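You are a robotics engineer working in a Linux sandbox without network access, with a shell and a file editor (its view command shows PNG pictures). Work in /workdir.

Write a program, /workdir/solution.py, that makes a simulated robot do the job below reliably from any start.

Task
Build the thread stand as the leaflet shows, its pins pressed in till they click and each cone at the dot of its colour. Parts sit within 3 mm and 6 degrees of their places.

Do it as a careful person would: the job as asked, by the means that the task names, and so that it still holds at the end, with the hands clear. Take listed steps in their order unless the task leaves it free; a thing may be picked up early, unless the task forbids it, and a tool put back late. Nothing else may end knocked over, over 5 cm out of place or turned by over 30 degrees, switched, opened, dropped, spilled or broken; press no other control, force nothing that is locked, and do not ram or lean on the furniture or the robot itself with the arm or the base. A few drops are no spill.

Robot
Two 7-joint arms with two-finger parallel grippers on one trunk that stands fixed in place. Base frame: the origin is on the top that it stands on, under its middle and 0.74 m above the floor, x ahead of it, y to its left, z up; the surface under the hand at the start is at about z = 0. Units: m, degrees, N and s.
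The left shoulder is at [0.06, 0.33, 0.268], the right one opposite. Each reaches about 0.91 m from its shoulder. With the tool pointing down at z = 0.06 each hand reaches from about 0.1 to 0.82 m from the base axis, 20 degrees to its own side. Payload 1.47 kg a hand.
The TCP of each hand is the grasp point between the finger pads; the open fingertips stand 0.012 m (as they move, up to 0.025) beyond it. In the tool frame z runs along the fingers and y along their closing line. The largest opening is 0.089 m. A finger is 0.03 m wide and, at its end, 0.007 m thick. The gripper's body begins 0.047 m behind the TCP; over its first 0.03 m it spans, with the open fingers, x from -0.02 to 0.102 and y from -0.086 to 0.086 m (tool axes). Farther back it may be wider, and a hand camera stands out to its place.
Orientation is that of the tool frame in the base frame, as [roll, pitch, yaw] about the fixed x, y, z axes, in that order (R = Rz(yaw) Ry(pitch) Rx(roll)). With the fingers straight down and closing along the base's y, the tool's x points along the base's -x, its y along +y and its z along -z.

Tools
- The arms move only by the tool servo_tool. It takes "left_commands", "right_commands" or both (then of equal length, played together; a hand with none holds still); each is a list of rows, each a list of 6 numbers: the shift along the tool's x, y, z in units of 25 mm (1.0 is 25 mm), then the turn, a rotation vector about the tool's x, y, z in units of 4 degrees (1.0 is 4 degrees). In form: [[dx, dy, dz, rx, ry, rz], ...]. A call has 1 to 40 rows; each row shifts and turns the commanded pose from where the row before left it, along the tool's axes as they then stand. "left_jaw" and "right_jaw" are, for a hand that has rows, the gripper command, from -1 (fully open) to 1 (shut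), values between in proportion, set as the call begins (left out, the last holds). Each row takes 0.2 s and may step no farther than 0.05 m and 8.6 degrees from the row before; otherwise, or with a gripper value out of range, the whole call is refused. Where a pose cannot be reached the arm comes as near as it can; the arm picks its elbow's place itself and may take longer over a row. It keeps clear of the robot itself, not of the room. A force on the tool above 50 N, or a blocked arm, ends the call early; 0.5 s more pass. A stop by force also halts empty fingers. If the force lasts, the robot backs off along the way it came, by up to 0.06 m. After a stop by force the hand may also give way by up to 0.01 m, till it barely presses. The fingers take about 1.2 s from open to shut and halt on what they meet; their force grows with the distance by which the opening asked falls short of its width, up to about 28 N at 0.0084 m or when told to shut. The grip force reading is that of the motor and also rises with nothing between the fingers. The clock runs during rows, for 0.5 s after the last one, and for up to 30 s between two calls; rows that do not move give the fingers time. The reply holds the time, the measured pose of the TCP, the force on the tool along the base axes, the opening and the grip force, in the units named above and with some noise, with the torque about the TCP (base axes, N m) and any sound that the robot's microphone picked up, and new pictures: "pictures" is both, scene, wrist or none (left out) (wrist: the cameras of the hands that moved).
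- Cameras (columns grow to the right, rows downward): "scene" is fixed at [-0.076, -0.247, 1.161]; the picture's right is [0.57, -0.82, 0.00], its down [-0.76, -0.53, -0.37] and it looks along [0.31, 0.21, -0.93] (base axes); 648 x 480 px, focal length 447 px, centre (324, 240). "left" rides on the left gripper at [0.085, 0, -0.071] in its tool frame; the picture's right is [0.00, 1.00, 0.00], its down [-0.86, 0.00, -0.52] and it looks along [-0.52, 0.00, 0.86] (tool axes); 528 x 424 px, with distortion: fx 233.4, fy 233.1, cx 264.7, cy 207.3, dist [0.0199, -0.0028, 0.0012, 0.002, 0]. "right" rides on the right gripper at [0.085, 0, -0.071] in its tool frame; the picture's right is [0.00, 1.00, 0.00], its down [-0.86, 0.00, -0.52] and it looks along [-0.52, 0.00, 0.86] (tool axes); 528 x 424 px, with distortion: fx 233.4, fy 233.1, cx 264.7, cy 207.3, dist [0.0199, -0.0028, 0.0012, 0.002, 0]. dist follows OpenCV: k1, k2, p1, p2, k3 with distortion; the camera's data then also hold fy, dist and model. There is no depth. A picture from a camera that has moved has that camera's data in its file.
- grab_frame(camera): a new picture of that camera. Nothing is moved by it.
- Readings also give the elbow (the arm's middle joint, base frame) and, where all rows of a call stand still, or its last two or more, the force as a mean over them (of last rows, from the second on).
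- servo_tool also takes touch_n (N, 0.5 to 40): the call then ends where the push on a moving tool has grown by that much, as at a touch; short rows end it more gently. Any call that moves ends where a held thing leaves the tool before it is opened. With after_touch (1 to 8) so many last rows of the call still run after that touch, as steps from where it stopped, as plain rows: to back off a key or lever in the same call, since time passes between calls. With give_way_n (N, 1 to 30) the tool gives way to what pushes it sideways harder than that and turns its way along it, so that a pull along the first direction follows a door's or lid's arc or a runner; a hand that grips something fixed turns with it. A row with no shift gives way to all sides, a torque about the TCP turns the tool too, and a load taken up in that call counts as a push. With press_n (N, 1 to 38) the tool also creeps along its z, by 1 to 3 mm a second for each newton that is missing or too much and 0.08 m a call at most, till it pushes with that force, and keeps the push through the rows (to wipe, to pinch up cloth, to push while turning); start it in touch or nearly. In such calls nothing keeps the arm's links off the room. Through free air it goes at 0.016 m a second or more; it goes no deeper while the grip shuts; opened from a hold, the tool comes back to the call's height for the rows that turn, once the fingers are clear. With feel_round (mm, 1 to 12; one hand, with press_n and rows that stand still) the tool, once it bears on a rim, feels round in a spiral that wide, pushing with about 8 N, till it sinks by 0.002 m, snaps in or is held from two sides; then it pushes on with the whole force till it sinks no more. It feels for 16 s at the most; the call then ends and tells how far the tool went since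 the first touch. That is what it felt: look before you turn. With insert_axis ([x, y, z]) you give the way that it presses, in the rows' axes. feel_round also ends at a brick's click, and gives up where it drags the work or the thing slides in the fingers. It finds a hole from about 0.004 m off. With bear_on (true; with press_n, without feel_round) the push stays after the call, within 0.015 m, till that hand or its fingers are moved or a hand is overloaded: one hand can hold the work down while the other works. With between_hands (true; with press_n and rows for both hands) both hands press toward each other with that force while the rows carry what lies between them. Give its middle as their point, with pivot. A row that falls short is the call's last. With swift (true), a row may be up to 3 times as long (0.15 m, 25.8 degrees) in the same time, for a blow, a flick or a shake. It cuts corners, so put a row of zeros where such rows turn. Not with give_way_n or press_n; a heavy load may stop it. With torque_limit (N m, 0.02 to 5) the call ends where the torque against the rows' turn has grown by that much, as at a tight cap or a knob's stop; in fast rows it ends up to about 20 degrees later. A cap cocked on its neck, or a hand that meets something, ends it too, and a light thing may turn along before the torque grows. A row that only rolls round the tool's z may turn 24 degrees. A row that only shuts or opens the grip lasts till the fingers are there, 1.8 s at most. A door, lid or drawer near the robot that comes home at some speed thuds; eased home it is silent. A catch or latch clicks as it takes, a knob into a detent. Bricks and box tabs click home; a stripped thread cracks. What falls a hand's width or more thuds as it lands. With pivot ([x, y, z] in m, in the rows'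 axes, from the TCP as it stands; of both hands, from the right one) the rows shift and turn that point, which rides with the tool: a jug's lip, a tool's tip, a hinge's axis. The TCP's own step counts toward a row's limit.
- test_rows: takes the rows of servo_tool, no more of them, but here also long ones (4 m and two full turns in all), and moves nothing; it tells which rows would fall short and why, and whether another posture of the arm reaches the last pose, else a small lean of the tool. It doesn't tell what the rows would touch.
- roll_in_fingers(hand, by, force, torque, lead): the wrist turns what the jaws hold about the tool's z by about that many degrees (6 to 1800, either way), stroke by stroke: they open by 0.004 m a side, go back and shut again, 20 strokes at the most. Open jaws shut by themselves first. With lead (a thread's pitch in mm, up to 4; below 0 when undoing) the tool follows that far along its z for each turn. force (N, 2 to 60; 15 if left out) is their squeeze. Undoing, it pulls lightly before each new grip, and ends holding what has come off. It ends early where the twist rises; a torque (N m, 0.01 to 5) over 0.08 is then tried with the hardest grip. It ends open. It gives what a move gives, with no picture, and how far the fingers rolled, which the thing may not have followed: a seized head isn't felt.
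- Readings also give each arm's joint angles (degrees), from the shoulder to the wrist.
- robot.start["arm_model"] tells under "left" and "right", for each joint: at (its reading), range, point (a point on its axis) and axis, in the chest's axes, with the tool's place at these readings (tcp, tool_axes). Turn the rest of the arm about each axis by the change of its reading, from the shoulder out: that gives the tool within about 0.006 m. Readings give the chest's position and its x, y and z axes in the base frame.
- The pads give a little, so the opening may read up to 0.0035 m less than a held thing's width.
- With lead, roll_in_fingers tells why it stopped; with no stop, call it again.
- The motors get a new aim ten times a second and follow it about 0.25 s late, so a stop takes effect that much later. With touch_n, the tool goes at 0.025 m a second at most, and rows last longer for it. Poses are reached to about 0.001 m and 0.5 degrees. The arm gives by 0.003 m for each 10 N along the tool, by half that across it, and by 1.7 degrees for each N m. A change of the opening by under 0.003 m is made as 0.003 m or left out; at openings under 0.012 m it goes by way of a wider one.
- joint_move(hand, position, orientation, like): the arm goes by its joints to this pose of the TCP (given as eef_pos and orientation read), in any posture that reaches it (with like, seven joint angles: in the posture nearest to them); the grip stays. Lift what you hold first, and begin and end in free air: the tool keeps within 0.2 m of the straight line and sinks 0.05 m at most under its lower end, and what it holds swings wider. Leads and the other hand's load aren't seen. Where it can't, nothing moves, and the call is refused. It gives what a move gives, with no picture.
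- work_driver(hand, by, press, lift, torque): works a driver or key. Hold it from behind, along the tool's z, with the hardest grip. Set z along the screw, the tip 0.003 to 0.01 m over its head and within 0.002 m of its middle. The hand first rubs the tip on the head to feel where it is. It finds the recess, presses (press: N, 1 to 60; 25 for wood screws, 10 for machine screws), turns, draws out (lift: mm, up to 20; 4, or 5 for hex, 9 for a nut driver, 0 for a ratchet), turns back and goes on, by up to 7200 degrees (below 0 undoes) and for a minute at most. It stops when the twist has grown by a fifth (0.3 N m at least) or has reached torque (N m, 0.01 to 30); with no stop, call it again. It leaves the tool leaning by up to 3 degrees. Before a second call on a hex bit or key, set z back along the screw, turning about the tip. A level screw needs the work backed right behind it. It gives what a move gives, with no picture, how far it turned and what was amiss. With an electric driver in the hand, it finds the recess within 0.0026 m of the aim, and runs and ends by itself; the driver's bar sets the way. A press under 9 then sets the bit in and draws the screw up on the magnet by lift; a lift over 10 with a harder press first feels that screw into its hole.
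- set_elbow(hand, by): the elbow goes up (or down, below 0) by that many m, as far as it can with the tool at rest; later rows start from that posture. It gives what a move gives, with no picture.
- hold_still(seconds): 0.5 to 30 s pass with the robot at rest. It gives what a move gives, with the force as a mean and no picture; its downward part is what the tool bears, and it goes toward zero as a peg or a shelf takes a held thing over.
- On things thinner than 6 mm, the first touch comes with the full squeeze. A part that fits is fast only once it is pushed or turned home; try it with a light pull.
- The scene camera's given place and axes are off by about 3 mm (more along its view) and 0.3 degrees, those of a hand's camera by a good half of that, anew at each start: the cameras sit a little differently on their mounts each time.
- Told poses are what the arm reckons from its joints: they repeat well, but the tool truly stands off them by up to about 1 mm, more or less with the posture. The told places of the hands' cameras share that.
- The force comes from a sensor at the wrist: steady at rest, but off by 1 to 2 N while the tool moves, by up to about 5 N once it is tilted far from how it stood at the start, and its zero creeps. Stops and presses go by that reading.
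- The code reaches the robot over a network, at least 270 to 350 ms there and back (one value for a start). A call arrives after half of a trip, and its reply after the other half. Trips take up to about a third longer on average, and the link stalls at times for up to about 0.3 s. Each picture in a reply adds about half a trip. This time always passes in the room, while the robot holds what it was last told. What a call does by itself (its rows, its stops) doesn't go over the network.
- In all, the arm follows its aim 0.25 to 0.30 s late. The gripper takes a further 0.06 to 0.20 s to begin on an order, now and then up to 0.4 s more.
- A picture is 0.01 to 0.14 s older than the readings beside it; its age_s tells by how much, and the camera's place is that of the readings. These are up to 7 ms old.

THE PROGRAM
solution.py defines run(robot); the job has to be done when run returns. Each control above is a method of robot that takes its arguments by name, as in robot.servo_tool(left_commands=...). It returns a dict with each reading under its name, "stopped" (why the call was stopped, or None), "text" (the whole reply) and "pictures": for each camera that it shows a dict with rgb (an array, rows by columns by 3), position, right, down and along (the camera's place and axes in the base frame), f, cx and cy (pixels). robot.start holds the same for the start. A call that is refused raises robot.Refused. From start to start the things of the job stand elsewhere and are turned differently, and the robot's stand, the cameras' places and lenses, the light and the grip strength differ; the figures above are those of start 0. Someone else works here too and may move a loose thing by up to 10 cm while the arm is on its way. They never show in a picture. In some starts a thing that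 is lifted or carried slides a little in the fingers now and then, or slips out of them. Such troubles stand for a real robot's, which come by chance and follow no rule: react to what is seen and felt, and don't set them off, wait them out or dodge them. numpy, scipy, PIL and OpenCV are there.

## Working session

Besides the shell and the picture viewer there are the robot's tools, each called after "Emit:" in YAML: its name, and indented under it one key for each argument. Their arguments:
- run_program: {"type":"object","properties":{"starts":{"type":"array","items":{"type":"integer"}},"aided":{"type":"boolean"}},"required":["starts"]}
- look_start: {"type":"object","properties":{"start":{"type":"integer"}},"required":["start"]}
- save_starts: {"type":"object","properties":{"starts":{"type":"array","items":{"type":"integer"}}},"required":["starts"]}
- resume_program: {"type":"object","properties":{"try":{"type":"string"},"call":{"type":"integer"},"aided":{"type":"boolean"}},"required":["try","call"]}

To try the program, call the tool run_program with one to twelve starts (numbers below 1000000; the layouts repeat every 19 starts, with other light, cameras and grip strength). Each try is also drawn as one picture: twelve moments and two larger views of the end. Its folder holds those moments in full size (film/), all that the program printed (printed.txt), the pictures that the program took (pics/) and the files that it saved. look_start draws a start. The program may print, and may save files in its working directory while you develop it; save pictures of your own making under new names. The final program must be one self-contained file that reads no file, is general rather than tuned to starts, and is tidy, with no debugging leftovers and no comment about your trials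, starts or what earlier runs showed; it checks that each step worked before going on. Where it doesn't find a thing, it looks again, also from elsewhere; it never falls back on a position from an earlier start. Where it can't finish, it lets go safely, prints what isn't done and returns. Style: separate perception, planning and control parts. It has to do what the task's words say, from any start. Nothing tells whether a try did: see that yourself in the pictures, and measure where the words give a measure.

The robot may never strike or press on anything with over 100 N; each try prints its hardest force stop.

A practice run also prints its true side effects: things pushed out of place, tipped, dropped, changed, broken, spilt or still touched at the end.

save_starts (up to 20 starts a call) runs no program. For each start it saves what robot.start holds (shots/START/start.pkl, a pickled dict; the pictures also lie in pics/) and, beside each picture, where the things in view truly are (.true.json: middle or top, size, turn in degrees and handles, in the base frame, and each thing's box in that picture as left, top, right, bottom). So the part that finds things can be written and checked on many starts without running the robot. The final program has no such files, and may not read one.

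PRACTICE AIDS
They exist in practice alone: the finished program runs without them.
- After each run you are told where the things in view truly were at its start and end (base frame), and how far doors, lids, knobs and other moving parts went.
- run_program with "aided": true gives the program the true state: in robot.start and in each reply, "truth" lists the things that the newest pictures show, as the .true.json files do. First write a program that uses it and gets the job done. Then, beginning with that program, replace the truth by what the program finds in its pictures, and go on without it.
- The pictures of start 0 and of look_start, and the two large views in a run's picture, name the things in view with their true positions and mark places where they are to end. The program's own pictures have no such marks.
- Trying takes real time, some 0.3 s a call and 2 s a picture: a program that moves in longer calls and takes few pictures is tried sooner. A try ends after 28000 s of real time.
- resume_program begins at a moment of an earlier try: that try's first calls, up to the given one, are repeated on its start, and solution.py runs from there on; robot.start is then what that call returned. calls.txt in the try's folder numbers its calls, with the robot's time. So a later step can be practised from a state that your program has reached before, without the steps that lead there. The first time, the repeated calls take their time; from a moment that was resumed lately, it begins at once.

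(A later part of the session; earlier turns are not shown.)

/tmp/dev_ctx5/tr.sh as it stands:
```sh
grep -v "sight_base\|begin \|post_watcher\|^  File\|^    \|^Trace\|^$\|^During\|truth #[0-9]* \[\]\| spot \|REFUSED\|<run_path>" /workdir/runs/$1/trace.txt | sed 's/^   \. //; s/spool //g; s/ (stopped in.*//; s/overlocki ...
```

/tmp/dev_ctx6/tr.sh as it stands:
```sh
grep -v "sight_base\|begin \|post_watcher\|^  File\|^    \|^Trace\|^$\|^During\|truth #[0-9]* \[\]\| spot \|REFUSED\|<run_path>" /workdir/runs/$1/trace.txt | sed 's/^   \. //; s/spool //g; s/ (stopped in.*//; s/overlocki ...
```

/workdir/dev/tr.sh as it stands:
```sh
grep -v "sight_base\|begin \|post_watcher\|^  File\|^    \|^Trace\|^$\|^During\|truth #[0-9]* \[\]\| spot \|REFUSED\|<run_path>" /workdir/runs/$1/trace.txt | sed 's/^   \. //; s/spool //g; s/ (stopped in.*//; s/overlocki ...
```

```bash
cd /workdir/dev; cat all.sh; cat fake.py; timeout 500 python3 fake.py 5 12 2>&1 | tail -20
```

```text
(python3 fake.py 0 1 2 3 4 5 6 7 8 9 > /tmp/a.txt 2>&1 &  python3 fake.py 10 11 12 13 14 15 16 17 18 > /tmp/b.txt 2>&1; wait); cat /tmp/a.txt /tmp/b.txt | sed 's/has come to a posture that does not serve/BADPOSTURE/g; s/post_watcher/pw/g; s/neither hand can get at/NOHAND/g' | cut -c1-220
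"""kinematic stand-in with oracle perception, to exercise planning offline"""
import sys,json,pickle,time,glob; sys.path.insert(0,'/workdir/dev')
import final
from final import *
np.set_printoptions(suppress=True,linewidth=170,precision=2)
class Fake:
    class Refused(Exception): pass
    def __init__(s,start):
        s.start=dict(start); s.q={h:joints_from(h,start[h+'_joint angles']) for h in HANDS}; s.w={h:0.0888 for h in HANDS}; s.f={h:0 for h in HANDS}
        s.aim={h:tool_pose(h,s.q[h]) for h in HANDS}; s.calls=0; s.moves=0; s.start.update(s.reply())
    def reply(s):
        r={'text':'','stopped':None,'pictures':{}}; s.calls+=1
        for h in HANDS:
            p=tool_pose(h,s.q[h]); r[h+'_eef_pos']=p.p; r[h+'_orientation']=Rotation.from_matrix(p.R).as_euler('xyz',degrees=True)
            r[h+'_joint angles']=joints_as_read(h,s.q[h]); r[h+'_opening']=s.w[h]; r[h+'_grip_force']=s.f[h]
        return r
    def joint_move(s,hand,position,like,orientation):
        s.q[hand]=joints_from(hand,like); s.aim[hand]=tool_pose(hand,s.q[hand]); s.moves+=1; return s.reply()
    def servo_tool(s,**k):
        for h in HANDS:
            for row in k.get(h+'_commands',()):
                s.aim[h]=s.aim[h]@Pose(np.array(row[:3])*.025,rot_of(np.radians(np.array(row[3:])*4)))
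                s.q[h]=np.clip(follow(h,s.q[h][None],s.aim[h])[0][0],JOINT_LOW,JOINT_HIGH)
            if h+'_jaw' in k: s.w[h]=(1-k[h+'_jaw'])/2*FULL_OPENING; s.f[h]=0
        return s.reply()
def _close(a,kind,w): a.robot.w[a.hand]=w; a.robot.f[a.hand]=20; a.readings.update(a.robot.reply()); return True
Arm.close=_close
def _press(b,arm,step,at): arm.move(at)
Builder.press_in=_press
class V:
    def __init__(s,p): s.pose=p
    def moved(s,m): return s
Crew.view=lambda c,a: V(a.pose)
final.refit=lambda v,t,*a,**k: replace(t,support=.9,seen=100)
final.refit_widely=lambda v,t,*a,**k: replace(t,support=.9,seen=100)
final.fit_outline=lambda v,o,p,*a,**k: Fit(p,100,.9)
Scene.check=lambda *a: []
Scene.spot=lambda *a: None
Scene.hints=lambda *a: []
Builder.gauge=lambda *a: None
KN={'felt pad':PAD,'cone holder':HOLDER,'overlocking cone':CONE,'thread guide':GUIDE}
HUE={'blue':220,'green':120,'red':0,'yellow':55}
def world(n):
    T={}
    for c in('scene','left','right'):
        for x in json.load(open(f'/workdir/shots/{n}/pics/000_{c}.true.json'))['things']: T[(x['name'],tuple(x['centre']))]=x
    T=list(T.values()); b=Builder(Fake(pickle.load(open(f'/workdir/shots/{n}/start.pkl','rb')))); sc=b.scene
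    g=lambda name:[x for x in T if x['name'].endswith(name)]
    x=g('stand base')[0]; sc.move_fixture(BASE,Pose(vec(*x['centre'][:2],0),rot_z(np.radians(x['yaw'])))@Pose((0,.006,0)))
    m=vec(*g('guide mast')[0]['centre'][:2],0)-vec(.125,.02,0)
    sc.move_fixture(CONE_BOARD,Pose(m)); sc.move_fixture(PIN_BOARD,Pose(m+vec(0,.67,0))); sc.furnish(); sc.dot_hues=list(HUE.values())
    for name,kind in KN.items():
        for x in g(name):
            rest='standing' if x['tilt']<30 else 'lying' if x['tilt']<130 else 'upside down'
            z=x['foot_top_z'][0] if rest!='lying' else sc.level_at(vec(*x['centre']))
            sc.loose.append(Thing(kind,Pose(vec(*x['centre'][:2],z),rot_z(np.radians(x['yaw'])))@kind.rests[rest],rest,.9,100,HUE.get(x['name'].split()[0])))
    if not sc.at_hand(CONE,220): sc.loose.append(Thing(CONE,Pose((.104,-.479,0)),'standing',.9,100,220))
    if not sc.at_hand(CONE,0): sc.loose.append(Thing(CONE,Pose((.16,-.25,0),rot_z(1.))@CONE.rests['lying'],'lying',.9,100,0))
    for x in (-.12,-.032):
        for y in (-.055,.055):
            p=sc.fixtures[PIN_BOARD].pose@vec(x,y,.009)
            if len(sc.at_hand(PAD))<4 and all(norm(t.pose.p-p)>.05 for t in sc.loose): sc.loose.append(Thing(PAD,Pose(p),'standing',.9,100))
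    return b
def build(b,steps=None,quiet=True):
    import io,contextlib
    out=io.StringIO(); t=time.process_time(); ok=True
    with contextlib.redirect_stdout(out):
        for st in steps or building_steps(b.scene.dot_hues):
            try: b.carry_out(st)
            except Stuck as e: print('GIVE UP',e); ok=False; break
    L=[l for l in out.getvalue().splitlines() if not l.endswith(': done')]
    return ok,L,time.process_time()-t
def spy(owner,name,show):
    f=getattr(owner,name)
    def g(*a,**k):
        r=f(*a,**k); m=show(r,*a)
        if m: print(name,m)
        return r
    setattr(owner,name,g)
spy(Crew,'post_watcher',lambda r,c,a,*x: not r and f'NONE {a.held.kind.name}')
spy(Handler,'hand_over',lambda r,*a: str(r))
_rel=Arm.release
def _release(a): a.last=a.load; _rel(a)
Arm.release=_release
def _laid(r,h,a):
    t=a.last; k=t.kind; up=t.pose.R[2]
    def m(n):
        w=k.rests[n].R[2]
        return up[2]*w[2]+(norm(up[:2])*norm(w[:2]) if k.is_round else np.abs(up[:2])@np.abs(w[:2]))
    t.rest=max(k.rests,key=m)
    if m(t.rest)<.97: t.pose=Pose(vec(*t.middle[:2],h.scene.level_at(t.middle)),rot_z(np.arctan2(-t.pose.axis[1],-t.pose.axis[0])))@k.rests[t.rest]
    t=laid_flat(t,h.scene.level_at(t.middle)); h.scene.forget_unsure(k); h.scene.loose.append(t); h.survey.lost.pop(); return k.name+' '+t.rest
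spy(Handler,'put_down',_laid)
if __name__=='__main__':
    for n in sys.argv[1:]:
        b=world(int(n)); ok,L,t=build(b); r=b.crew.arms[0].robot
        print(n,ok,f'cpu {t:.0f} calls {r.calls} jm {r.moves}',' | '.join(L)[:400],flush=True)
5 True cpu 22 calls 405 jm 79 hand_over True
12 True cpu 39 calls 437 jm 111 hand_over True
```

```bash
cd /workdir; cp solution.py dev/sol022.py
```

```text
(no output)
```

Emit:
run_program:
  starts: [124,125,126,127,128,129,130,131,132,133,134,135]

```text
start 124: the program ran to its end; ended at 1107 s after 515 calls; force stops 0; side effects: none; picture: runs/022_start124/film.png
truly, at the start (base frame, m): thread stand base middle [0.254, -0.017, 0.024], turned -150.0 degrees; felt pad middle [0.195, 0.37, 0.013], turned -90.0 degrees; cone holder middle [0.442, 0.54, 0.02], turned 70.0 degrees; blue overlocking cone middle [0.201, -0.393, 0.064], turned 175.0 degrees; cone holder middle [0.37, 0.348, 0.029], turned -90.0 degrees; green overlocking cone middle [0.289, -0.382, 0.064], turned 29.0 degrees; felt pad middle [0.283, 0.37, 0.013], turned -90.0 degrees; cone holder middle [0.367, 0.497, 0.02], turned 133.0 degrees; felt pad middle [0.283, 0.26, 0.013], turned -90.0 degrees; cone holder middle [0.37, 0.214, 0.029], turned -90.0 degrees; yellow overlocking cone middle [0.331, -0.28, 0.064], turned -41.0 degrees; guide mast middle [0.436, -0.339, 0.109], turned -91.0 degrees; thread guide middle [0.309, -0.458, 0.023], turned -1.0 degrees; spool pin middle [0.45, 0.415, 0.057], turned -90.0 degrees; spool pin middle [0.45, 0.348, 0.057], turned -90.0 degrees; spool pin middle [0.45, 0.281, 0.057], turned -90.0 degrees
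truly, at the end (base frame, m): thread stand base middle [0.254, -0.017, 0.024], turned -150.0 degrees; felt pad middle [0.209, -0.05, 0.021], turned 33.0 degrees; blue overlocking cone middle [0.372, 0.044, 0.08], turned 5.0 degrees; felt pad middle [0.305, 0.005, 0.021], turned 119.0 degrees; green overlocking cone middle [0.303, 0.005, 0.08], turned 97.0 degrees; felt pad middle [0.14, -0.089, 0.021], turned -145.0 degrees; red overlocking cone middle [0.207, -0.049, 0.08], turned 142.0 degrees; felt pad middle [0.373, 0.044, 0.021], turned -121.0 degrees; yellow overlocking cone middle [0.14, -0.09, 0.08], turned 8.0 degrees; guide mast middle [0.256, -0.022, 0.117], turned 30.0 degrees; thread guide middle [0.256, -0.022, 0.214], turned 30.0 degrees; thread stand leaflet middle [0.59, 0.375, 0.133], turned -90.0 degrees; pin board middle [0.312, 0.314, 0.019], turned -90.0 degrees; cone board middle [0.311, -0.357, 0.02], turned -91.0 degrees
spool pin 3: the left hand did not get where it should (stopped in row 3 (left hand): the force on the tool ch
cone 2: the right hand did not get where it should (stopped in row 6 (right hand): the held thing left the too
The thread stand is built. cpu 59

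start 125: the program ran to its end; ended at 989 s after 470 calls; force stops 0; side effects: none; picture: runs/022_start125/film.png
truly, at the start (base frame, m): thread stand base middle [0.25, -0.121, 0.024], turned -98.0 degrees; felt pad middle [0.245, 0.27, 0.013], turned -90.0 degrees; cone holder middle [0.449, 0.408, 0.02], turned 10.0 degrees; blue overlocking cone middle [0.245, -0.482, 0.064], turned 124.0 degrees; felt pad middle [0.245, 0.16, 0.013], turned -90.0 degrees; cone holder middle [0.42, 0.248, 0.029], turned -90.0 degrees; green overlocking cone middle [0.339, -0.487, 0.064], turned -164.0 degrees; felt pad middle [0.333, 0.27, 0.013], turned -90.0 degrees; cone holder middle [0.42, 0.181, 0.029], turned -90.0 degrees; red overlocking cone middle [0.265, -0.365, 0.064], turned -90.0 degrees; felt pad middle [0.333, 0.16, 0.013], turned -90.0 degrees; cone holder middle [0.42, 0.114, 0.029], turned -90.0 degrees; yellow overlocking cone middle [0.412, -0.355, 0.064], turned 25.0 degrees; guide mast middle [0.49, -0.435, 0.109], turned -90.0 degrees; thread guide middle [0.275, -0.576, 0.022], turned -171.0 degrees; spool pin middle [0.5, 0.315, 0.057], turned -90.0 degrees
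truly, at the end (base frame, m): thread stand base middle [0.25, -0.121, 0.024], turned -98.0 degrees; felt pad middle [0.249, -0.176, 0.021], turned -11.0 degrees; blue overlocking cone middle [0.273, 0.011, 0.08], turned -133.0 degrees; felt pad middle [0.274, 0.012, 0.021], turned -123.0 degrees; green overlocking cone middle [0.263, -0.069, 0.08], turned -103.0 degrees; felt pad middle [0.238, -0.255, 0.021], turned 173.0 degrees; red overlocking cone middle [0.247, -0.177, 0.08], turned -47.0 degrees; felt pad middle [0.263, -0.068, 0.021], turned -129.0 degrees; yellow overlocking cone middle [0.236, -0.255, 0.08], turned 68.0 degrees; guide mast middle [0.255, -0.122, 0.117], turned -97.0 degrees; thread guide middle [0.255, -0.122, 0.214], turned -99.0 degrees; thread stand leaflet middle [0.64, 0.275, 0.133], turned -90.0 degrees; pin board middle [0.364, 0.216, 0.019], turned -90.0 degrees; cone board middle [0.365, -0.455, 0.02], turned -90.0 degrees
felt pad 2: the felt pad is not between the fingers
The thread stand is built. cpu 55

start 126: the program ran to its end; ended at 942 s after 459 calls; force stops 0; side effects: none; picture: runs/022_start126/film.png
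truly, at the start (base frame, m): thread stand base middle [0.274, -0.051, 0.024], turned -164.0 degrees; felt pad middle [0.195, 0.37, 0.013], turned -90.0 degrees; cone holder middle [0.392, 0.494, 0.02], turned -148.0 degrees; blue overlocking cone middle [0.17, -0.332, 0.064], turned 0.0 degrees; felt pad middle [0.195, 0.26, 0.013], turned -90.0 degrees; cone holder middle [0.37, 0.348, 0.029], turned -90.0 degrees; green overlocking cone middle [0.288, -0.365, 0.064], turned 8.0 degrees; felt pad middle [0.283, 0.37, 0.013], turned -90.0 degrees; cone holder middle [0.37, 0.281, 0.029], turned -90.0 degrees; felt pad middle [0.283, 0.26, 0.013], turned -90.0 degrees; cone holder middle [0.37, 0.214, 0.029], turned -90.0 degrees; yellow overlocking cone middle [0.355, -0.259, 0.064], turned -151.0 degrees; guide mast middle [0.44, -0.33, 0.109], turned -89.0 degrees; thread guide middle [0.318, -0.45, 0.023], turned 1.0 degrees; spool pin middle [0.45, 0.415, 0.057], turned -90.0 degrees; spool pin middle [0.45, 0.348, 0.057], turned -90.0 degrees
truly, at the end (base frame, m): thread stand base middle [0.274, -0.051, 0.024], turned -164.0 degrees; felt pad middle [0.224, -0.072, 0.021], turned 145.0 degrees; blue overlocking cone middle [0.408, -0.019, 0.08], turned -83.0 degrees; felt pad middle [0.329, -0.041, 0.021], turned 144.0 degrees; green overlocking cone middle [0.328, -0.041, 0.08], turned 43.0 degrees; felt pad middle [0.146, -0.094, 0.021], turned 147.0 degrees; red overlocking cone middle [0.223, -0.071, 0.08], turned 68.0 degrees; felt pad middle [0.406, -0.019, 0.021], turned -153.0 degrees; yellow overlocking cone middle [0.147, -0.093, 0.08], turned -115.0 degrees; guide mast middle [0.275, -0.057, 0.117], turned 16.0 degrees; thread guide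 middle [0.275, -0.057, 0.214], turned 16.0 degrees; thread stand leaflet middle [0.595, 0.388, 0.133], turned -91.0 degrees; pin board middle [0.314, 0.315, 0.019], turned -90.0 degrees; cone board middle [0.316, -0.349, 0.02], turned -89.0 degrees
The thread stand is built. cpu 53

start 127: the program ran to its end; ended at 1129 s after 528 calls; force stops 0; side effects: none; picture: runs/022_start127/film.png
truly, at the start (base frame, m): thread stand base middle [0.31, -0.17, 0.024], turned -90.0 degrees; felt pad middle [0.245, 0.22, 0.013], turned -90.0 degrees; cone holder middle [0.421, 0.351, 0.02], turned -51.0 degrees; blue overlocking cone middle [0.099, -0.497, 0.055], turned -132.0 degrees; felt pad middle [0.245, 0.11, 0.013], turned -90.0 degrees; cone holder middle [0.42, 0.198, 0.029], turned -90.0 degrees; green overlocking cone middle [0.325, -0.52, 0.064], turned 3.0 degrees; felt pad middle [0.333, 0.22, 0.013], turned -90.0 degrees; cone holder middle [0.42, 0.131, 0.029], turned -90.0 degrees; red overlocking cone middle [0.227, -0.401, 0.064], turned -68.0 degrees; felt pad middle [0.333, 0.11, 0.013], turned -90.0 degrees; cone holder middle [0.42, 0.064, 0.029], turned -90.0 degrees; yellow overlocking cone middle [0.349, -0.416, 0.064], turned -148.0 degrees; guide mast middle [0.49, -0.485, 0.109], turned -90.0 degrees; thread guide middle [0.365, -0.606, 0.023], turned 0.0 degrees; spool pin middle [0.5, 0.265, 0.057], turned -90.0 degrees
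truly, at the end (base frame, m): thread stand base middle [0.31, -0.17, 0.024], turned -90.0 degrees; felt pad middle [0.316, -0.305, 0.021], turned 20.0 degrees; blue overlocking cone middle [0.317, -0.036, 0.08], turned 138.0 degrees; felt pad middle [0.315, -0.115, 0.021], turned -140.0 degrees; green overlocking cone middle [0.318, -0.115, 0.08], turned 53.0 degrees; felt pad middle [0.316, -0.225, 0.021], turned -120.0 degrees; red overlocking cone middle [0.317, -0.226, 0.08], turned 140.0 degrees; felt pad middle [0.316, -0.035, 0.021], turned -121.0 degrees; yellow overlocking cone middle [0.318, -0.306, 0.08], turned -118.0 degrees; guide mast middle [0.316, -0.17, 0.117], turned -91.0 degrees; thread guide middle [0.316, -0.171, 0.214], turned 90.0 degrees; thread stand leaflet middle [0.64, 0.225, 0.133], turned -90.0 degrees; pin board middle [0.365, 0.165, 0.019], turned -90.0 degrees
felt pad 2: the left hand did not get where it should (stopped in row 1 (left hand): the held thing left the t
felt pad 3: the felt pad is not between the fingers
The thread stand is built. cpu 62

start 128: the program ran to its end; ended at 1040 s after 496 calls; force stops 0; side effects: none; picture: runs/022_start128/film.png
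truly, at the start (base frame, m): thread stand base middle [0.252, -0.008, 0.024], turned 133.0 degrees; felt pad middle [0.245, 0.37, 0.013], turned -90.0 degrees; cone holder middle [0.484, 0.498, 0.02], turned 126.0 degrees; blue overlocking cone middle [0.237, -0.389, 0.064], turned 17.0 degrees; felt pad middle [0.245, 0.26, 0.013], turned -90.0 degrees; cone holder middle [0.42, 0.348, 0.029], turned -90.0 degrees; green overlocking cone middle [0.335, -0.375, 0.064], turned 46.0 degrees; felt pad middle [0.333, 0.37, 0.013], turned -90.0 degrees; cone holder middle [0.42, 0.281, 0.029], turned -90.0 degrees; red overlocking cone middle [0.252, -0.259, 0.064], turned -87.0 degrees; felt pad middle [0.333, 0.26, 0.013], turned -90.0 degrees; cone holder middle [0.42, 0.214, 0.029], turned -90.0 degrees; yellow overlocking cone middle [0.346, -0.277, 0.064], turned 74.0 degrees; guide mast middle [0.481, -0.315, 0.109], turned -87.0 degrees; thread guide middle [0.266, -0.468, 0.022], turned 12.0 degrees; spool pin middle [0.5, 0.415, 0.057], turned -90.0 degrees
truly, at the end (base frame, m): thread stand base middle [0.252, -0.008, 0.024], turned 133.0 degrees; felt pad middle [0.21, 0.027, 0.021], turned 163.0 degrees; blue overlocking cone middle [0.341, -0.111, 0.08], turned -134.0 degrees; felt pad middle [0.285, -0.052, 0.021], turned 105.0 degrees; green overlocking cone middle [0.286, -0.054, 0.08], turned 120.0 degrees; felt pad middle [0.155, 0.086, 0.021], turned -158.0 degrees; red overlocking cone middle [0.211, 0.027, 0.08], turned -33.0 degrees; felt pad middle [0.34, -0.11, 0.021], turned -117.0 degrees; yellow overlocking cone middle [0.156, 0.086, 0.08], turned 121.0 degrees; guide mast middle [0.248, -0.013, 0.117], turned -47.0 degrees; thread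 guide middle [0.248, -0.012, 0.214], turned 133.0 degrees; thread stand leaflet middle [0.643, 0.355, 0.133], turned -90.0 degrees; pin board middle [0.364, 0.315, 0.019], turned -90.0 degrees; cone board middle [0.357, -0.343, 0.02], turned -87.0 degrees
felt pad 3: the felt pad has slipped out of the left hand
cone 1: the cone has slipped out of the right hand
The thread stand is built. cpu 70

start 129: the program ran to its end; ended at 1003 s after 463 calls; force stops 0; side effects: none; picture: runs/022_start129/film.png
truly, at the start (base frame, m): thread stand base middle [0.293, 0.103, 0.024], turned 171.0 degrees; felt pad middle [0.245, 0.52, 0.013], turned -90.0 degrees; cone holder middle [0.461, 0.662, 0.02], turned 76.0 degrees; felt pad middle [0.245, 0.41, 0.013], turned -90.0 degrees; cone holder middle [0.42, 0.498, 0.029], turned -90.0 degrees; green overlocking cone middle [0.375, -0.215, 0.064], turned -90.0 degrees; felt pad middle [0.333, 0.52, 0.013], turned -90.0 degrees; cone holder middle [0.42, 0.431, 0.029], turned -90.0 degrees; red overlocking cone middle [0.18, -0.002, 0.022], turned 84.0 degrees; felt pad middle [0.333, 0.41, 0.013], turned -90.0 degrees; cone holder middle [0.42, 0.364, 0.029], turned -90.0 degrees; yellow overlocking cone middle [0.395, -0.095, 0.064], turned 131.0 degrees; guide mast middle [0.49, -0.185, 0.109], turned -90.0 degrees; thread guide middle [0.365, -0.306, 0.023], turned 0.0 degrees; spool pin middle [0.5, 0.565, 0.057], turned -90.0 degrees; spool pin middle [0.5, 0.498, 0.057], turned -90.0 degrees
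truly, at the end (base frame, m): thread stand base middle [0.293, 0.103, 0.024], turned 171.0 degrees; felt pad middle [0.237, 0.105, 0.021], turned -158.0 degrees; blue overlocking cone middle [0.425, 0.077, 0.08], turned -157.0 degrees; felt pad middle [0.346, 0.089, 0.021], turned 20.0 degrees; green overlocking cone middle [0.346, 0.09, 0.08], turned -78.0 degrees; felt pad middle [0.159, 0.117, 0.021], turned -155.0 degrees; red overlocking cone middle [0.239, 0.107, 0.08], turned 131.0 degrees; felt pad middle [0.426, 0.077, 0.021], turned -137.0 degrees; yellow overlocking cone middle [0.16, 0.119, 0.08], turned 143.0 degrees; guide mast middle [0.292, 0.097, 0.117], turned 172.0 degrees; thread guide middle [0.293, 0.097, 0.214], turned -9.0 degrees; pin board middle [0.365, 0.465, 0.019], turned -90.0 degrees
The thread stand is built. cpu 67

start 130: the program ran to its end; ended at 1050 s after 490 calls; force stops 0; side effects: none; picture: runs/022_start130/film.png
truly, at the start (base frame, m): thread stand base middle [0.26, -0.172, 0.024], turned 85.0 degrees; felt pad middle [0.245, 0.22, 0.013], turned -90.0 degrees; cone holder middle [0.47, 0.386, 0.02], turned 67.0 degrees; blue overlocking cone middle [0.231, -0.529, 0.064], turned 43.0 degrees; felt pad middle [0.245, 0.11, 0.013], turned -90.0 degrees; cone holder middle [0.42, 0.198, 0.029], turned -90.0 degrees; green overlocking cone middle [0.347, -0.536, 0.064], turned 89.0 degrees; felt pad middle [0.333, 0.22, 0.013], turned -90.0 degrees; cone holder middle [0.42, 0.131, 0.029], turned -90.0 degrees; red overlocking cone middle [0.23, -0.419, 0.064], turned -79.0 degrees; felt pad middle [0.333, 0.11, 0.013], turned -90.0 degrees; cone holder middle [0.42, 0.064, 0.029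], turned -90.0 degrees; yellow overlocking cone middle [0.339, -0.403, 0.064], turned 25.0 degrees; guide mast middle [0.49, -0.485, 0.109], turned -90.0 degrees; thread guide middle [0.365, -0.606, 0.023], turned 0.0 degrees; spool pin middle [0.5, 0.265, 0.057], turned -90.0 degrees
truly, at the end (base frame, m): thread stand base middle [0.26, -0.172, 0.024], turned 85.0 degrees; felt pad middle [0.258, -0.117, 0.021], turned -5.0 degrees; blue overlocking cone middle [0.24, -0.306, 0.08], turned 107.0 degrees; felt pad middle [0.241, -0.307, 0.021], turned -123.0 degrees; green overlocking cone middle [0.25, -0.226, 0.08], turned 133.0 degrees; felt pad middle [0.266, -0.037, 0.021], turned -164.0 degrees; red overlocking cone middle [0.258, -0.116, 0.08], turned 146.0 degrees; felt pad middle [0.247, -0.227, 0.021], turned -173.0 degrees; yellow overlocking cone middle [0.265, -0.036, 0.08], turned 109.0 degrees; guide mast middle [0.254, -0.171, 0.117], turned -95.0 degrees; thread guide middle [0.254, -0.171, 0.214], turned 85.0 degrees; thread stand leaflet middle [0.651, 0.22, 0.133], turned -90.0 degrees; pin board middle [0.366, 0.165, 0.019], turned -90.0 degrees
felt pad 2: the felt pad has slipped out of the left hand
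The thread stand is built. cpu 76

start 131: the program ran to its end; ended at 977 s after 444 calls; force stops 0; side effects: none; picture: runs/022_start131/film.png
truly, at the start (base frame, m): thread stand base middle [0.318, -0.128, 0.024], turned 16.0 degrees; felt pad middle [0.245, 0.217, 0.013], turned -90.0 degrees; cone holder middle [0.435, 0.395, 0.02], turned -145.0 degrees; blue overlocking cone middle [0.258, -0.547, 0.064], turned -50.0 degrees; felt pad middle [0.245, 0.107, 0.013], turned -90.0 degrees; cone holder middle [0.42, 0.196, 0.029], turned -90.0 degrees; green overlocking cone middle [0.371, -0.514, 0.064], turned -88.0 degrees; felt pad middle [0.333, 0.218, 0.013], turned -90.0 degrees; cone holder middle [0.42, 0.129, 0.029], turned -90.0 degrees; red overlocking cone middle [0.257, -0.419, 0.064], turned -88.0 degrees; felt pad middle [0.333, 0.108, 0.013], turned -90.0 degrees; cone holder middle [0.42, 0.062, 0.029], turned -90.0 degrees; yellow overlocking cone middle [0.406, -0.415, 0.064], turned -175.0 degrees; guide mast middle [0.484, -0.48, 0.109], turned -88.0 degrees; thread guide middle [0.365, -0.606, 0.023], turned 2.0 degrees; spool pin middle [0.499, 0.264, 0.057], turned -90.0 degrees
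truly, at the end (base frame, m): thread stand base middle [0.318, -0.128, 0.024], turned 16.0 degrees; felt pad middle [0.446, -0.085, 0.021], turned 6.0 degrees; blue overlocking cone middle [0.187, -0.159, 0.08], turned 6.0 degrees; green overlocking cone middle [0.263, -0.137, 0.08], turned -31.0 degrees; felt pad middle [0.369, -0.107, 0.021], turned -156.0 degrees; red overlocking cone middle [0.369, -0.108, 0.08], turned -31.0 degrees; felt pad middle [0.264, -0.137, 0.021], turned -135.0 degrees; yellow overlocking cone middle [0.446, -0.086, 0.08], turned -159.0 degrees; guide mast middle [0.317, -0.122, 0.117], turned 16.0 degrees; thread guide middle [0.317, -0.121, 0.214], turned 16.0 degrees; thread stand leaflet middle [0.64, 0.225, 0.133], turned -90.0 degrees; pin board middle [0.365, 0.163, 0.019], turned -90.0 degrees; cone board middle [0.36, -0.505, 0.02], turned -88.0 degrees
The thread stand is built. cpu 74

start 132: the program ran to its end; ended at 1018 s after 475 calls; force stops 0; side effects: none; picture: runs/022_start132/film.png
truly, at the start (base frame, m): thread stand base middle [0.26, -0.12, 0.024], turned -90.0 degrees; felt pad middle [0.195, 0.27, 0.013], turned -90.0 degrees; cone holder middle [0.37, 0.315, 0.029], turned -90.0 degrees; blue overlocking cone middle [0.215, -0.453, 0.064], turned 165.0 degrees; felt pad middle [0.195, 0.16, 0.013], turned -90.0 degrees; cone holder middle [0.37, 0.248, 0.029], turned -90.0 degrees; green overlocking cone middle [0.321, -0.488, 0.064], turned -124.0 degrees; felt pad middle [0.283, 0.27, 0.013], turned -90.0 degrees; cone holder middle [0.397, 0.416, 0.02], turned 154.0 degrees; red overlocking cone middle [0.215, -0.365, 0.064], turned -90.0 degrees; felt pad middle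 [0.283, 0.16, 0.013], turned -90.0 degrees; cone holder middle [0.37, 0.114, 0.029], turned -90.0 degrees; yellow overlocking cone middle [0.286, -0.334, 0.064], turned -1.0 degrees; guide mast middle [0.44, -0.435, 0.109], turned -90.0 degrees; thread guide middle [0.315, -0.556, 0.023], turned 0.0 degrees; spool pin middle [0.45, 0.315, 0.057], turned -90.0 degrees
truly, at the end (base frame, m): thread stand base middle [0.259, -0.12, 0.024], turned -90.0 degrees; felt pad middle [0.264, -0.255, 0.021], turned -39.0 degrees; blue overlocking cone middle [0.266, 0.014, 0.08], turned 74.0 degrees; felt pad middle [0.266, -0.065, 0.021], turned -121.0 degrees; green overlocking cone middle [0.265, -0.065, 0.08], turned -35.0 degrees; felt pad middle [0.264, -0.174, 0.021], turned -38.0 degrees; red overlocking cone middle [0.266, -0.175, 0.08], turned 100.0 degrees; felt pad middle [0.267, 0.016, 0.021], turned -121.0 degrees; yellow overlocking cone middle [0.267, -0.255, 0.08], turned 29.0 degrees; guide mast middle [0.266, -0.12, 0.117], turned -90.0 degrees; thread guide middle [0.266, -0.12, 0.214], turned 90.0 degrees; thread stand leaflet middle [0.59, 0.275, 0.133], turned -90.0 degrees; pin board middle [0.313, 0.215, 0.019], turned -90.0 degrees; cone board middle [0.315, -0.455, 0.02], turned -90.0 degrees
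The thread stand is built. cpu 55

start 133: the program ran to its end; ended at 1117 s after 522 calls; force stops 0; side effects: none; picture: runs/022_start133/film.png
truly, at the start (base frame, m): thread stand base middle [0.245, -0.028, 0.024], turned -18.0 degrees; felt pad middle [0.245, 0.32, 0.013], turned -90.0 degrees; cone holder middle [0.42, 0.365, 0.029], turned -90.0 degrees; felt pad middle [0.245, 0.21, 0.013], turned -90.0 degrees; cone holder middle [0.42, 0.298, 0.029], turned -90.0 degrees; felt pad middle [0.333, 0.32, 0.013], turned -90.0 degrees; cone holder middle [0.474, 0.454, 0.02], turned -111.0 degrees; red overlocking cone middle [0.265, -0.315, 0.064], turned -90.0 degrees; felt pad middle [0.333, 0.21, 0.013], turned -90.0 degrees; cone holder middle [0.42, 0.164, 0.029], turned -90.0 degrees; yellow overlocking cone middle [0.378, -0.345, 0.064], turned 93.0 degrees; guide mast middle [0.49, -0.385, 0.109], turned -90.0 degrees; thread guide middle [0.266, -0.526, 0.022], turned 18.0 degrees; spool pin middle [0.5, 0.365, 0.057], turned -90.0 degrees; spool pin middle [0.5, 0.298, 0.057], turned -90.0 degrees; spool pin middle [0.5, 0.231, 0.057], turned -90.0 degrees
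truly, at the end (base frame, m): thread stand base middle [0.245, -0.028, 0.024], turned -18.0 degrees; felt pad middle [0.374, -0.065, 0.021], turned -7.0 degrees; blue overlocking cone middle [0.119, 0.02, 0.08], turned -23.0 degrees; felt pad middle [0.118, 0.02, 0.021], turned 96.0 degrees; cone holder middle [0.194, -0.004, 0.049], turned -148.0 degrees; green overlocking cone middle [0.193, -0.003, 0.08], turned -27.0 degrees; red overlocking cone middle [0.298, -0.039, 0.08], turned -68.0 degrees; yellow overlocking cone middle [0.374, -0.064, 0.08], turned 114.0 degrees; guide mast middle [0.246, -0.022, 0.117], turned -18.0 degrees; thread guide middle [0.246, -0.022, 0.214], turned -18.0 degrees; cone board middle [0.365, -0.405, 0.02], turned -90.0 degrees; thread stand leaflet middle [0.652, 0.312, 0.133], turned -90.0 degrees; pin board middle [0.364, 0.265, 0.019], turned -90.0 degrees
spool pin 3: the left hand did not get where it should (stopped in row 3 (left hand): the force on the tool ch
felt pad 2: the felt pad has slipped out of the left hand
guide: the guide has slipped out of the right hand
The thread stand is built. cpu 78

start 134: the program ran to its end; ended at 978 s after 459 calls; force stops 0; side effects: none; picture: runs/022_start134/film.png
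truly, at the start (base frame, m): thread stand base middle [0.302, -0.102, 0.024], turned -17.0 degrees; felt pad middle [0.245, 0.27, 0.013], turned -90.0 degrees; cone holder middle [0.42, 0.315, 0.029], turned -90.0 degrees; blue overlocking cone middle [0.2, -0.485, 0.064], turned -161.0 degrees; felt pad middle [0.245, 0.16, 0.013], turned -90.0 degrees; cone holder middle [0.42, 0.248, 0.029], turned -90.0 degrees; green overlocking cone middle [0.345, -0.502, 0.064], turned 37.0 degrees; felt pad middle [0.333, 0.27, 0.013], turned -90.0 degrees; cone holder middle [0.47, 0.414, 0.02], turned -160.0 degrees; red overlocking cone middle [0.23, -0.367, 0.064], turned -47.0 degrees; felt pad middle [0.333, 0.16, 0.013], turned -90.0 degrees; cone holder middle [0.42, 0.114, 0.029], turned -90.0 degrees; yellow overlocking cone middle [0.387, -0.391, 0.064], turned 0.0 degrees; guide mast middle [0.481, -0.434, 0.109], turned -88.0 degrees; thread guide middle [0.338, -0.587, 0.022], turned 174.0 degrees; spool pin middle [0.5, 0.315, 0.057], turned -90.0 degrees
truly, at the end (base frame, m): thread stand base middle [0.302, -0.102, 0.024], turned -17.0 degrees; felt pad middle [0.432, -0.136, 0.021], turned -9.0 degrees; blue overlocking cone middle [0.175, -0.056, 0.08], turned -58.0 degrees; felt pad middle [0.174, -0.055, 0.021], turned -148.0 degrees; green overlocking cone middle [0.251, -0.081, 0.08], turned 99.0 degrees; felt pad middle [0.356, -0.112, 0.021], turned -147.0 degrees; red overlocking cone middle [0.355, -0.112, 0.08], turned 136.0 degrees; felt pad middle [0.252, -0.08, 0.021], turned -150.0 degrees; yellow overlocking cone middle [0.431, -0.137, 0.08], turned 2.0 degrees; guide mast middle [0.303, -0.096, 0.117], turned -17.0 degrees; thread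 guide middle [0.304, -0.096, 0.214], turned 163.0 degrees; thread stand leaflet middle [0.64, 0.275, 0.133], turned -90.0 degrees; pin board middle [0.363, 0.215, 0.019], turned -90.0 degrees; cone board middle [0.357, -0.457, 0.02], turned -88.0 degrees
felt pad 4: the fingers did not close on the felt pad
The thread stand is built. cpu 64

start 135: the program ran to its end; ended at 1221 s after 542 calls; force stops 0; side effects: none; picture: runs/022_start135/film.png
truly, at the start (base frame, m): thread stand base middle [0.282, -0.069, 0.024], turned 139.0 degrees; felt pad middle [0.245, 0.32, 0.013], turned -90.0 degrees; cone holder middle [0.42, 0.365, 0.029], turned -90.0 degrees; blue overlocking cone middle [0.205, -0.422, 0.064], turned 26.0 degrees; felt pad middle [0.245, 0.21, 0.013], turned -90.0 degrees; cone holder middle [0.494, 0.461, 0.02], turned -133.0 degrees; green overlocking cone middle [0.329, -0.419, 0.064], turned -59.0 degrees; felt pad middle [0.333, 0.32, 0.013], turned -90.0 degrees; cone holder middle [0.42, 0.231, 0.029], turned -90.0 degrees; red overlocking cone middle [0.256, -0.314, 0.064], turned -89.0 degrees; felt pad middle [0.333, 0.21, 0.013], turned -90.0 degrees; cone holder middle [0.42, 0.164, 0.029], turned -90.0 degrees; yellow overlocking cone middle [0.389, -0.329, 0.064], turned -136.0 degrees; guide mast middle [0.482, -0.38, 0.109], turned -89.0 degrees; thread guide middle [0.301, -0.59, 0.013], turned 9.0 degrees; spool pin middle [0.5, 0.365, 0.057], turned -90.0 degrees
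truly, at the end (base frame, m): thread stand base middle [0.282, -0.069, 0.024], turned 139.0 degrees; felt pad middle [0.237, -0.038, 0.021], turned -171.0 degrees; cone holder middle [0.236, -0.038, 0.049], turned -151.0 degrees; blue overlocking cone middle [0.704, -0.167, 0.028], turned -63.0 degrees; felt pad middle [0.32, -0.109, 0.021], turned 132.0 degrees; cone holder middle [0.177, 0.015, 0.049], turned 127.0 degrees; green overlocking cone middle [0.329, -0.419, 0.064], turned -59.0 degrees; felt pad middle [0.177, 0.014, 0.021], turned -170.0 degrees; cone holder middle [0.32, -0.11, 0.049], turned -111.0 degrees; red overlocking cone middle [0.256, -0.314, 0.064], turned -89.0 degrees; felt pad middle [0.38, -0.161, 0.021], turned -115.0 degrees; cone holder middle [0.38, -0.161, 0.049], turned -11.0 degrees; yellow overlocking cone middle [0.389, -0.329, 0.064], turned -136.0 degrees; guide mast middle [0.482, -0.38, 0.109], turned -89.0 degrees; thread guide middle [0.301, -0.59, 0.013], turned 9.0 degrees; spool pin middle [0.381, -0.161, 0.066], turned -130.0 degrees
cone 1: the cone has slipped out of the right hand
Giving up: no cone is to be seen. Not done: cone 1, cone 2, cone 3, cone 4, mast, guide. cpu 152
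```

```bash
cd /workdir; sh dev/tr.sh 022_start135 220 | grep -n "" | sed -n '/holder 4: done/,$p' | head -30; grep -n "slipped" -B12 runs/022_start135/trace.txt | cut -c1-200 | tail -20
```

```text
128:cone holder 4: done
129:#324 sight cone/st [ 203.5 -422.1   64.1] s0.82/83 d [-0.6  0.  -0.3] up1.00
130:#325 sight cone/st [ 203.6 -422.2   64.2] s0.76/166 d [ 0.1 -0.1  0.1] up1.00
131:#326 feel_to 5N left -0.2 z 0.1030 F[-0.2, 0.4, 0.0] w0.06
132:#326 take cone/st [ 203.3 -422.4   64.7] s0.66/83 d [-0.4 -0.2  0.5]
133:#327 close_on right w0.0417 g28.0 lean 0 hold [ 0.  0. 82.] play 0.018
134:cone 1: the cone has slipped out of the right hand
135:Giving up: no cone is to be seen. Not done: cone 1, cone 2, cone 3, cone 4, mast, guide.
224-   . #310 refit_held cone holder d[ 1.4  0.9 -0.7] r[-0.2 -0.1 -0. ] foot[-0.5 -1.6  0.7] s0.46/132
225-   . #313 feel_to 5N left -0.1 z 0.1460 F[0.2, 0.8, 0.5] w0.0333
226-   . #314 feel_to 5N left 2.9 z 0.0700 F[0.6, -0.1, 1.3] w0.0333
227-   . #317 sight_base [ 0.1  0.3 -0.9] s0.82/115
228-   . #317 sight_built cone holder 2v d[-0.6 -0.4  2.6] tilt 1.6 s0.72/102
229-cone holder 4: done
230-   . #323 begin right cost 1.6 q[ 21. -36. -34.  29. 158. -62.  -7.]
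231-   . #324 sight cone/st [ 203.5 -422.1   64.1] s0.82/83 d [-0.6  0.  -0.3] up1.00
232-   . #325 sight cone/st [ 203.6 -422.2   64.2] s0.76/166 d [ 0.1 -0.1  0.1] up1.00
233-   . #326 feel_to 5N left -0.2 z 0.1030 F[-0.2, 0.4, 0.0] w0.06
234-   . #326 take cone/st [ 203.3 -422.4   64.7] s0.66/83 d [-0.4 -0.2  0.5]
235-   . #327 close_on right w0.0417 g28.0 lean 0 hold [ 0.  0. 82.] play 0.018
236:cone 1: the cone has slipped out of the right hand
```

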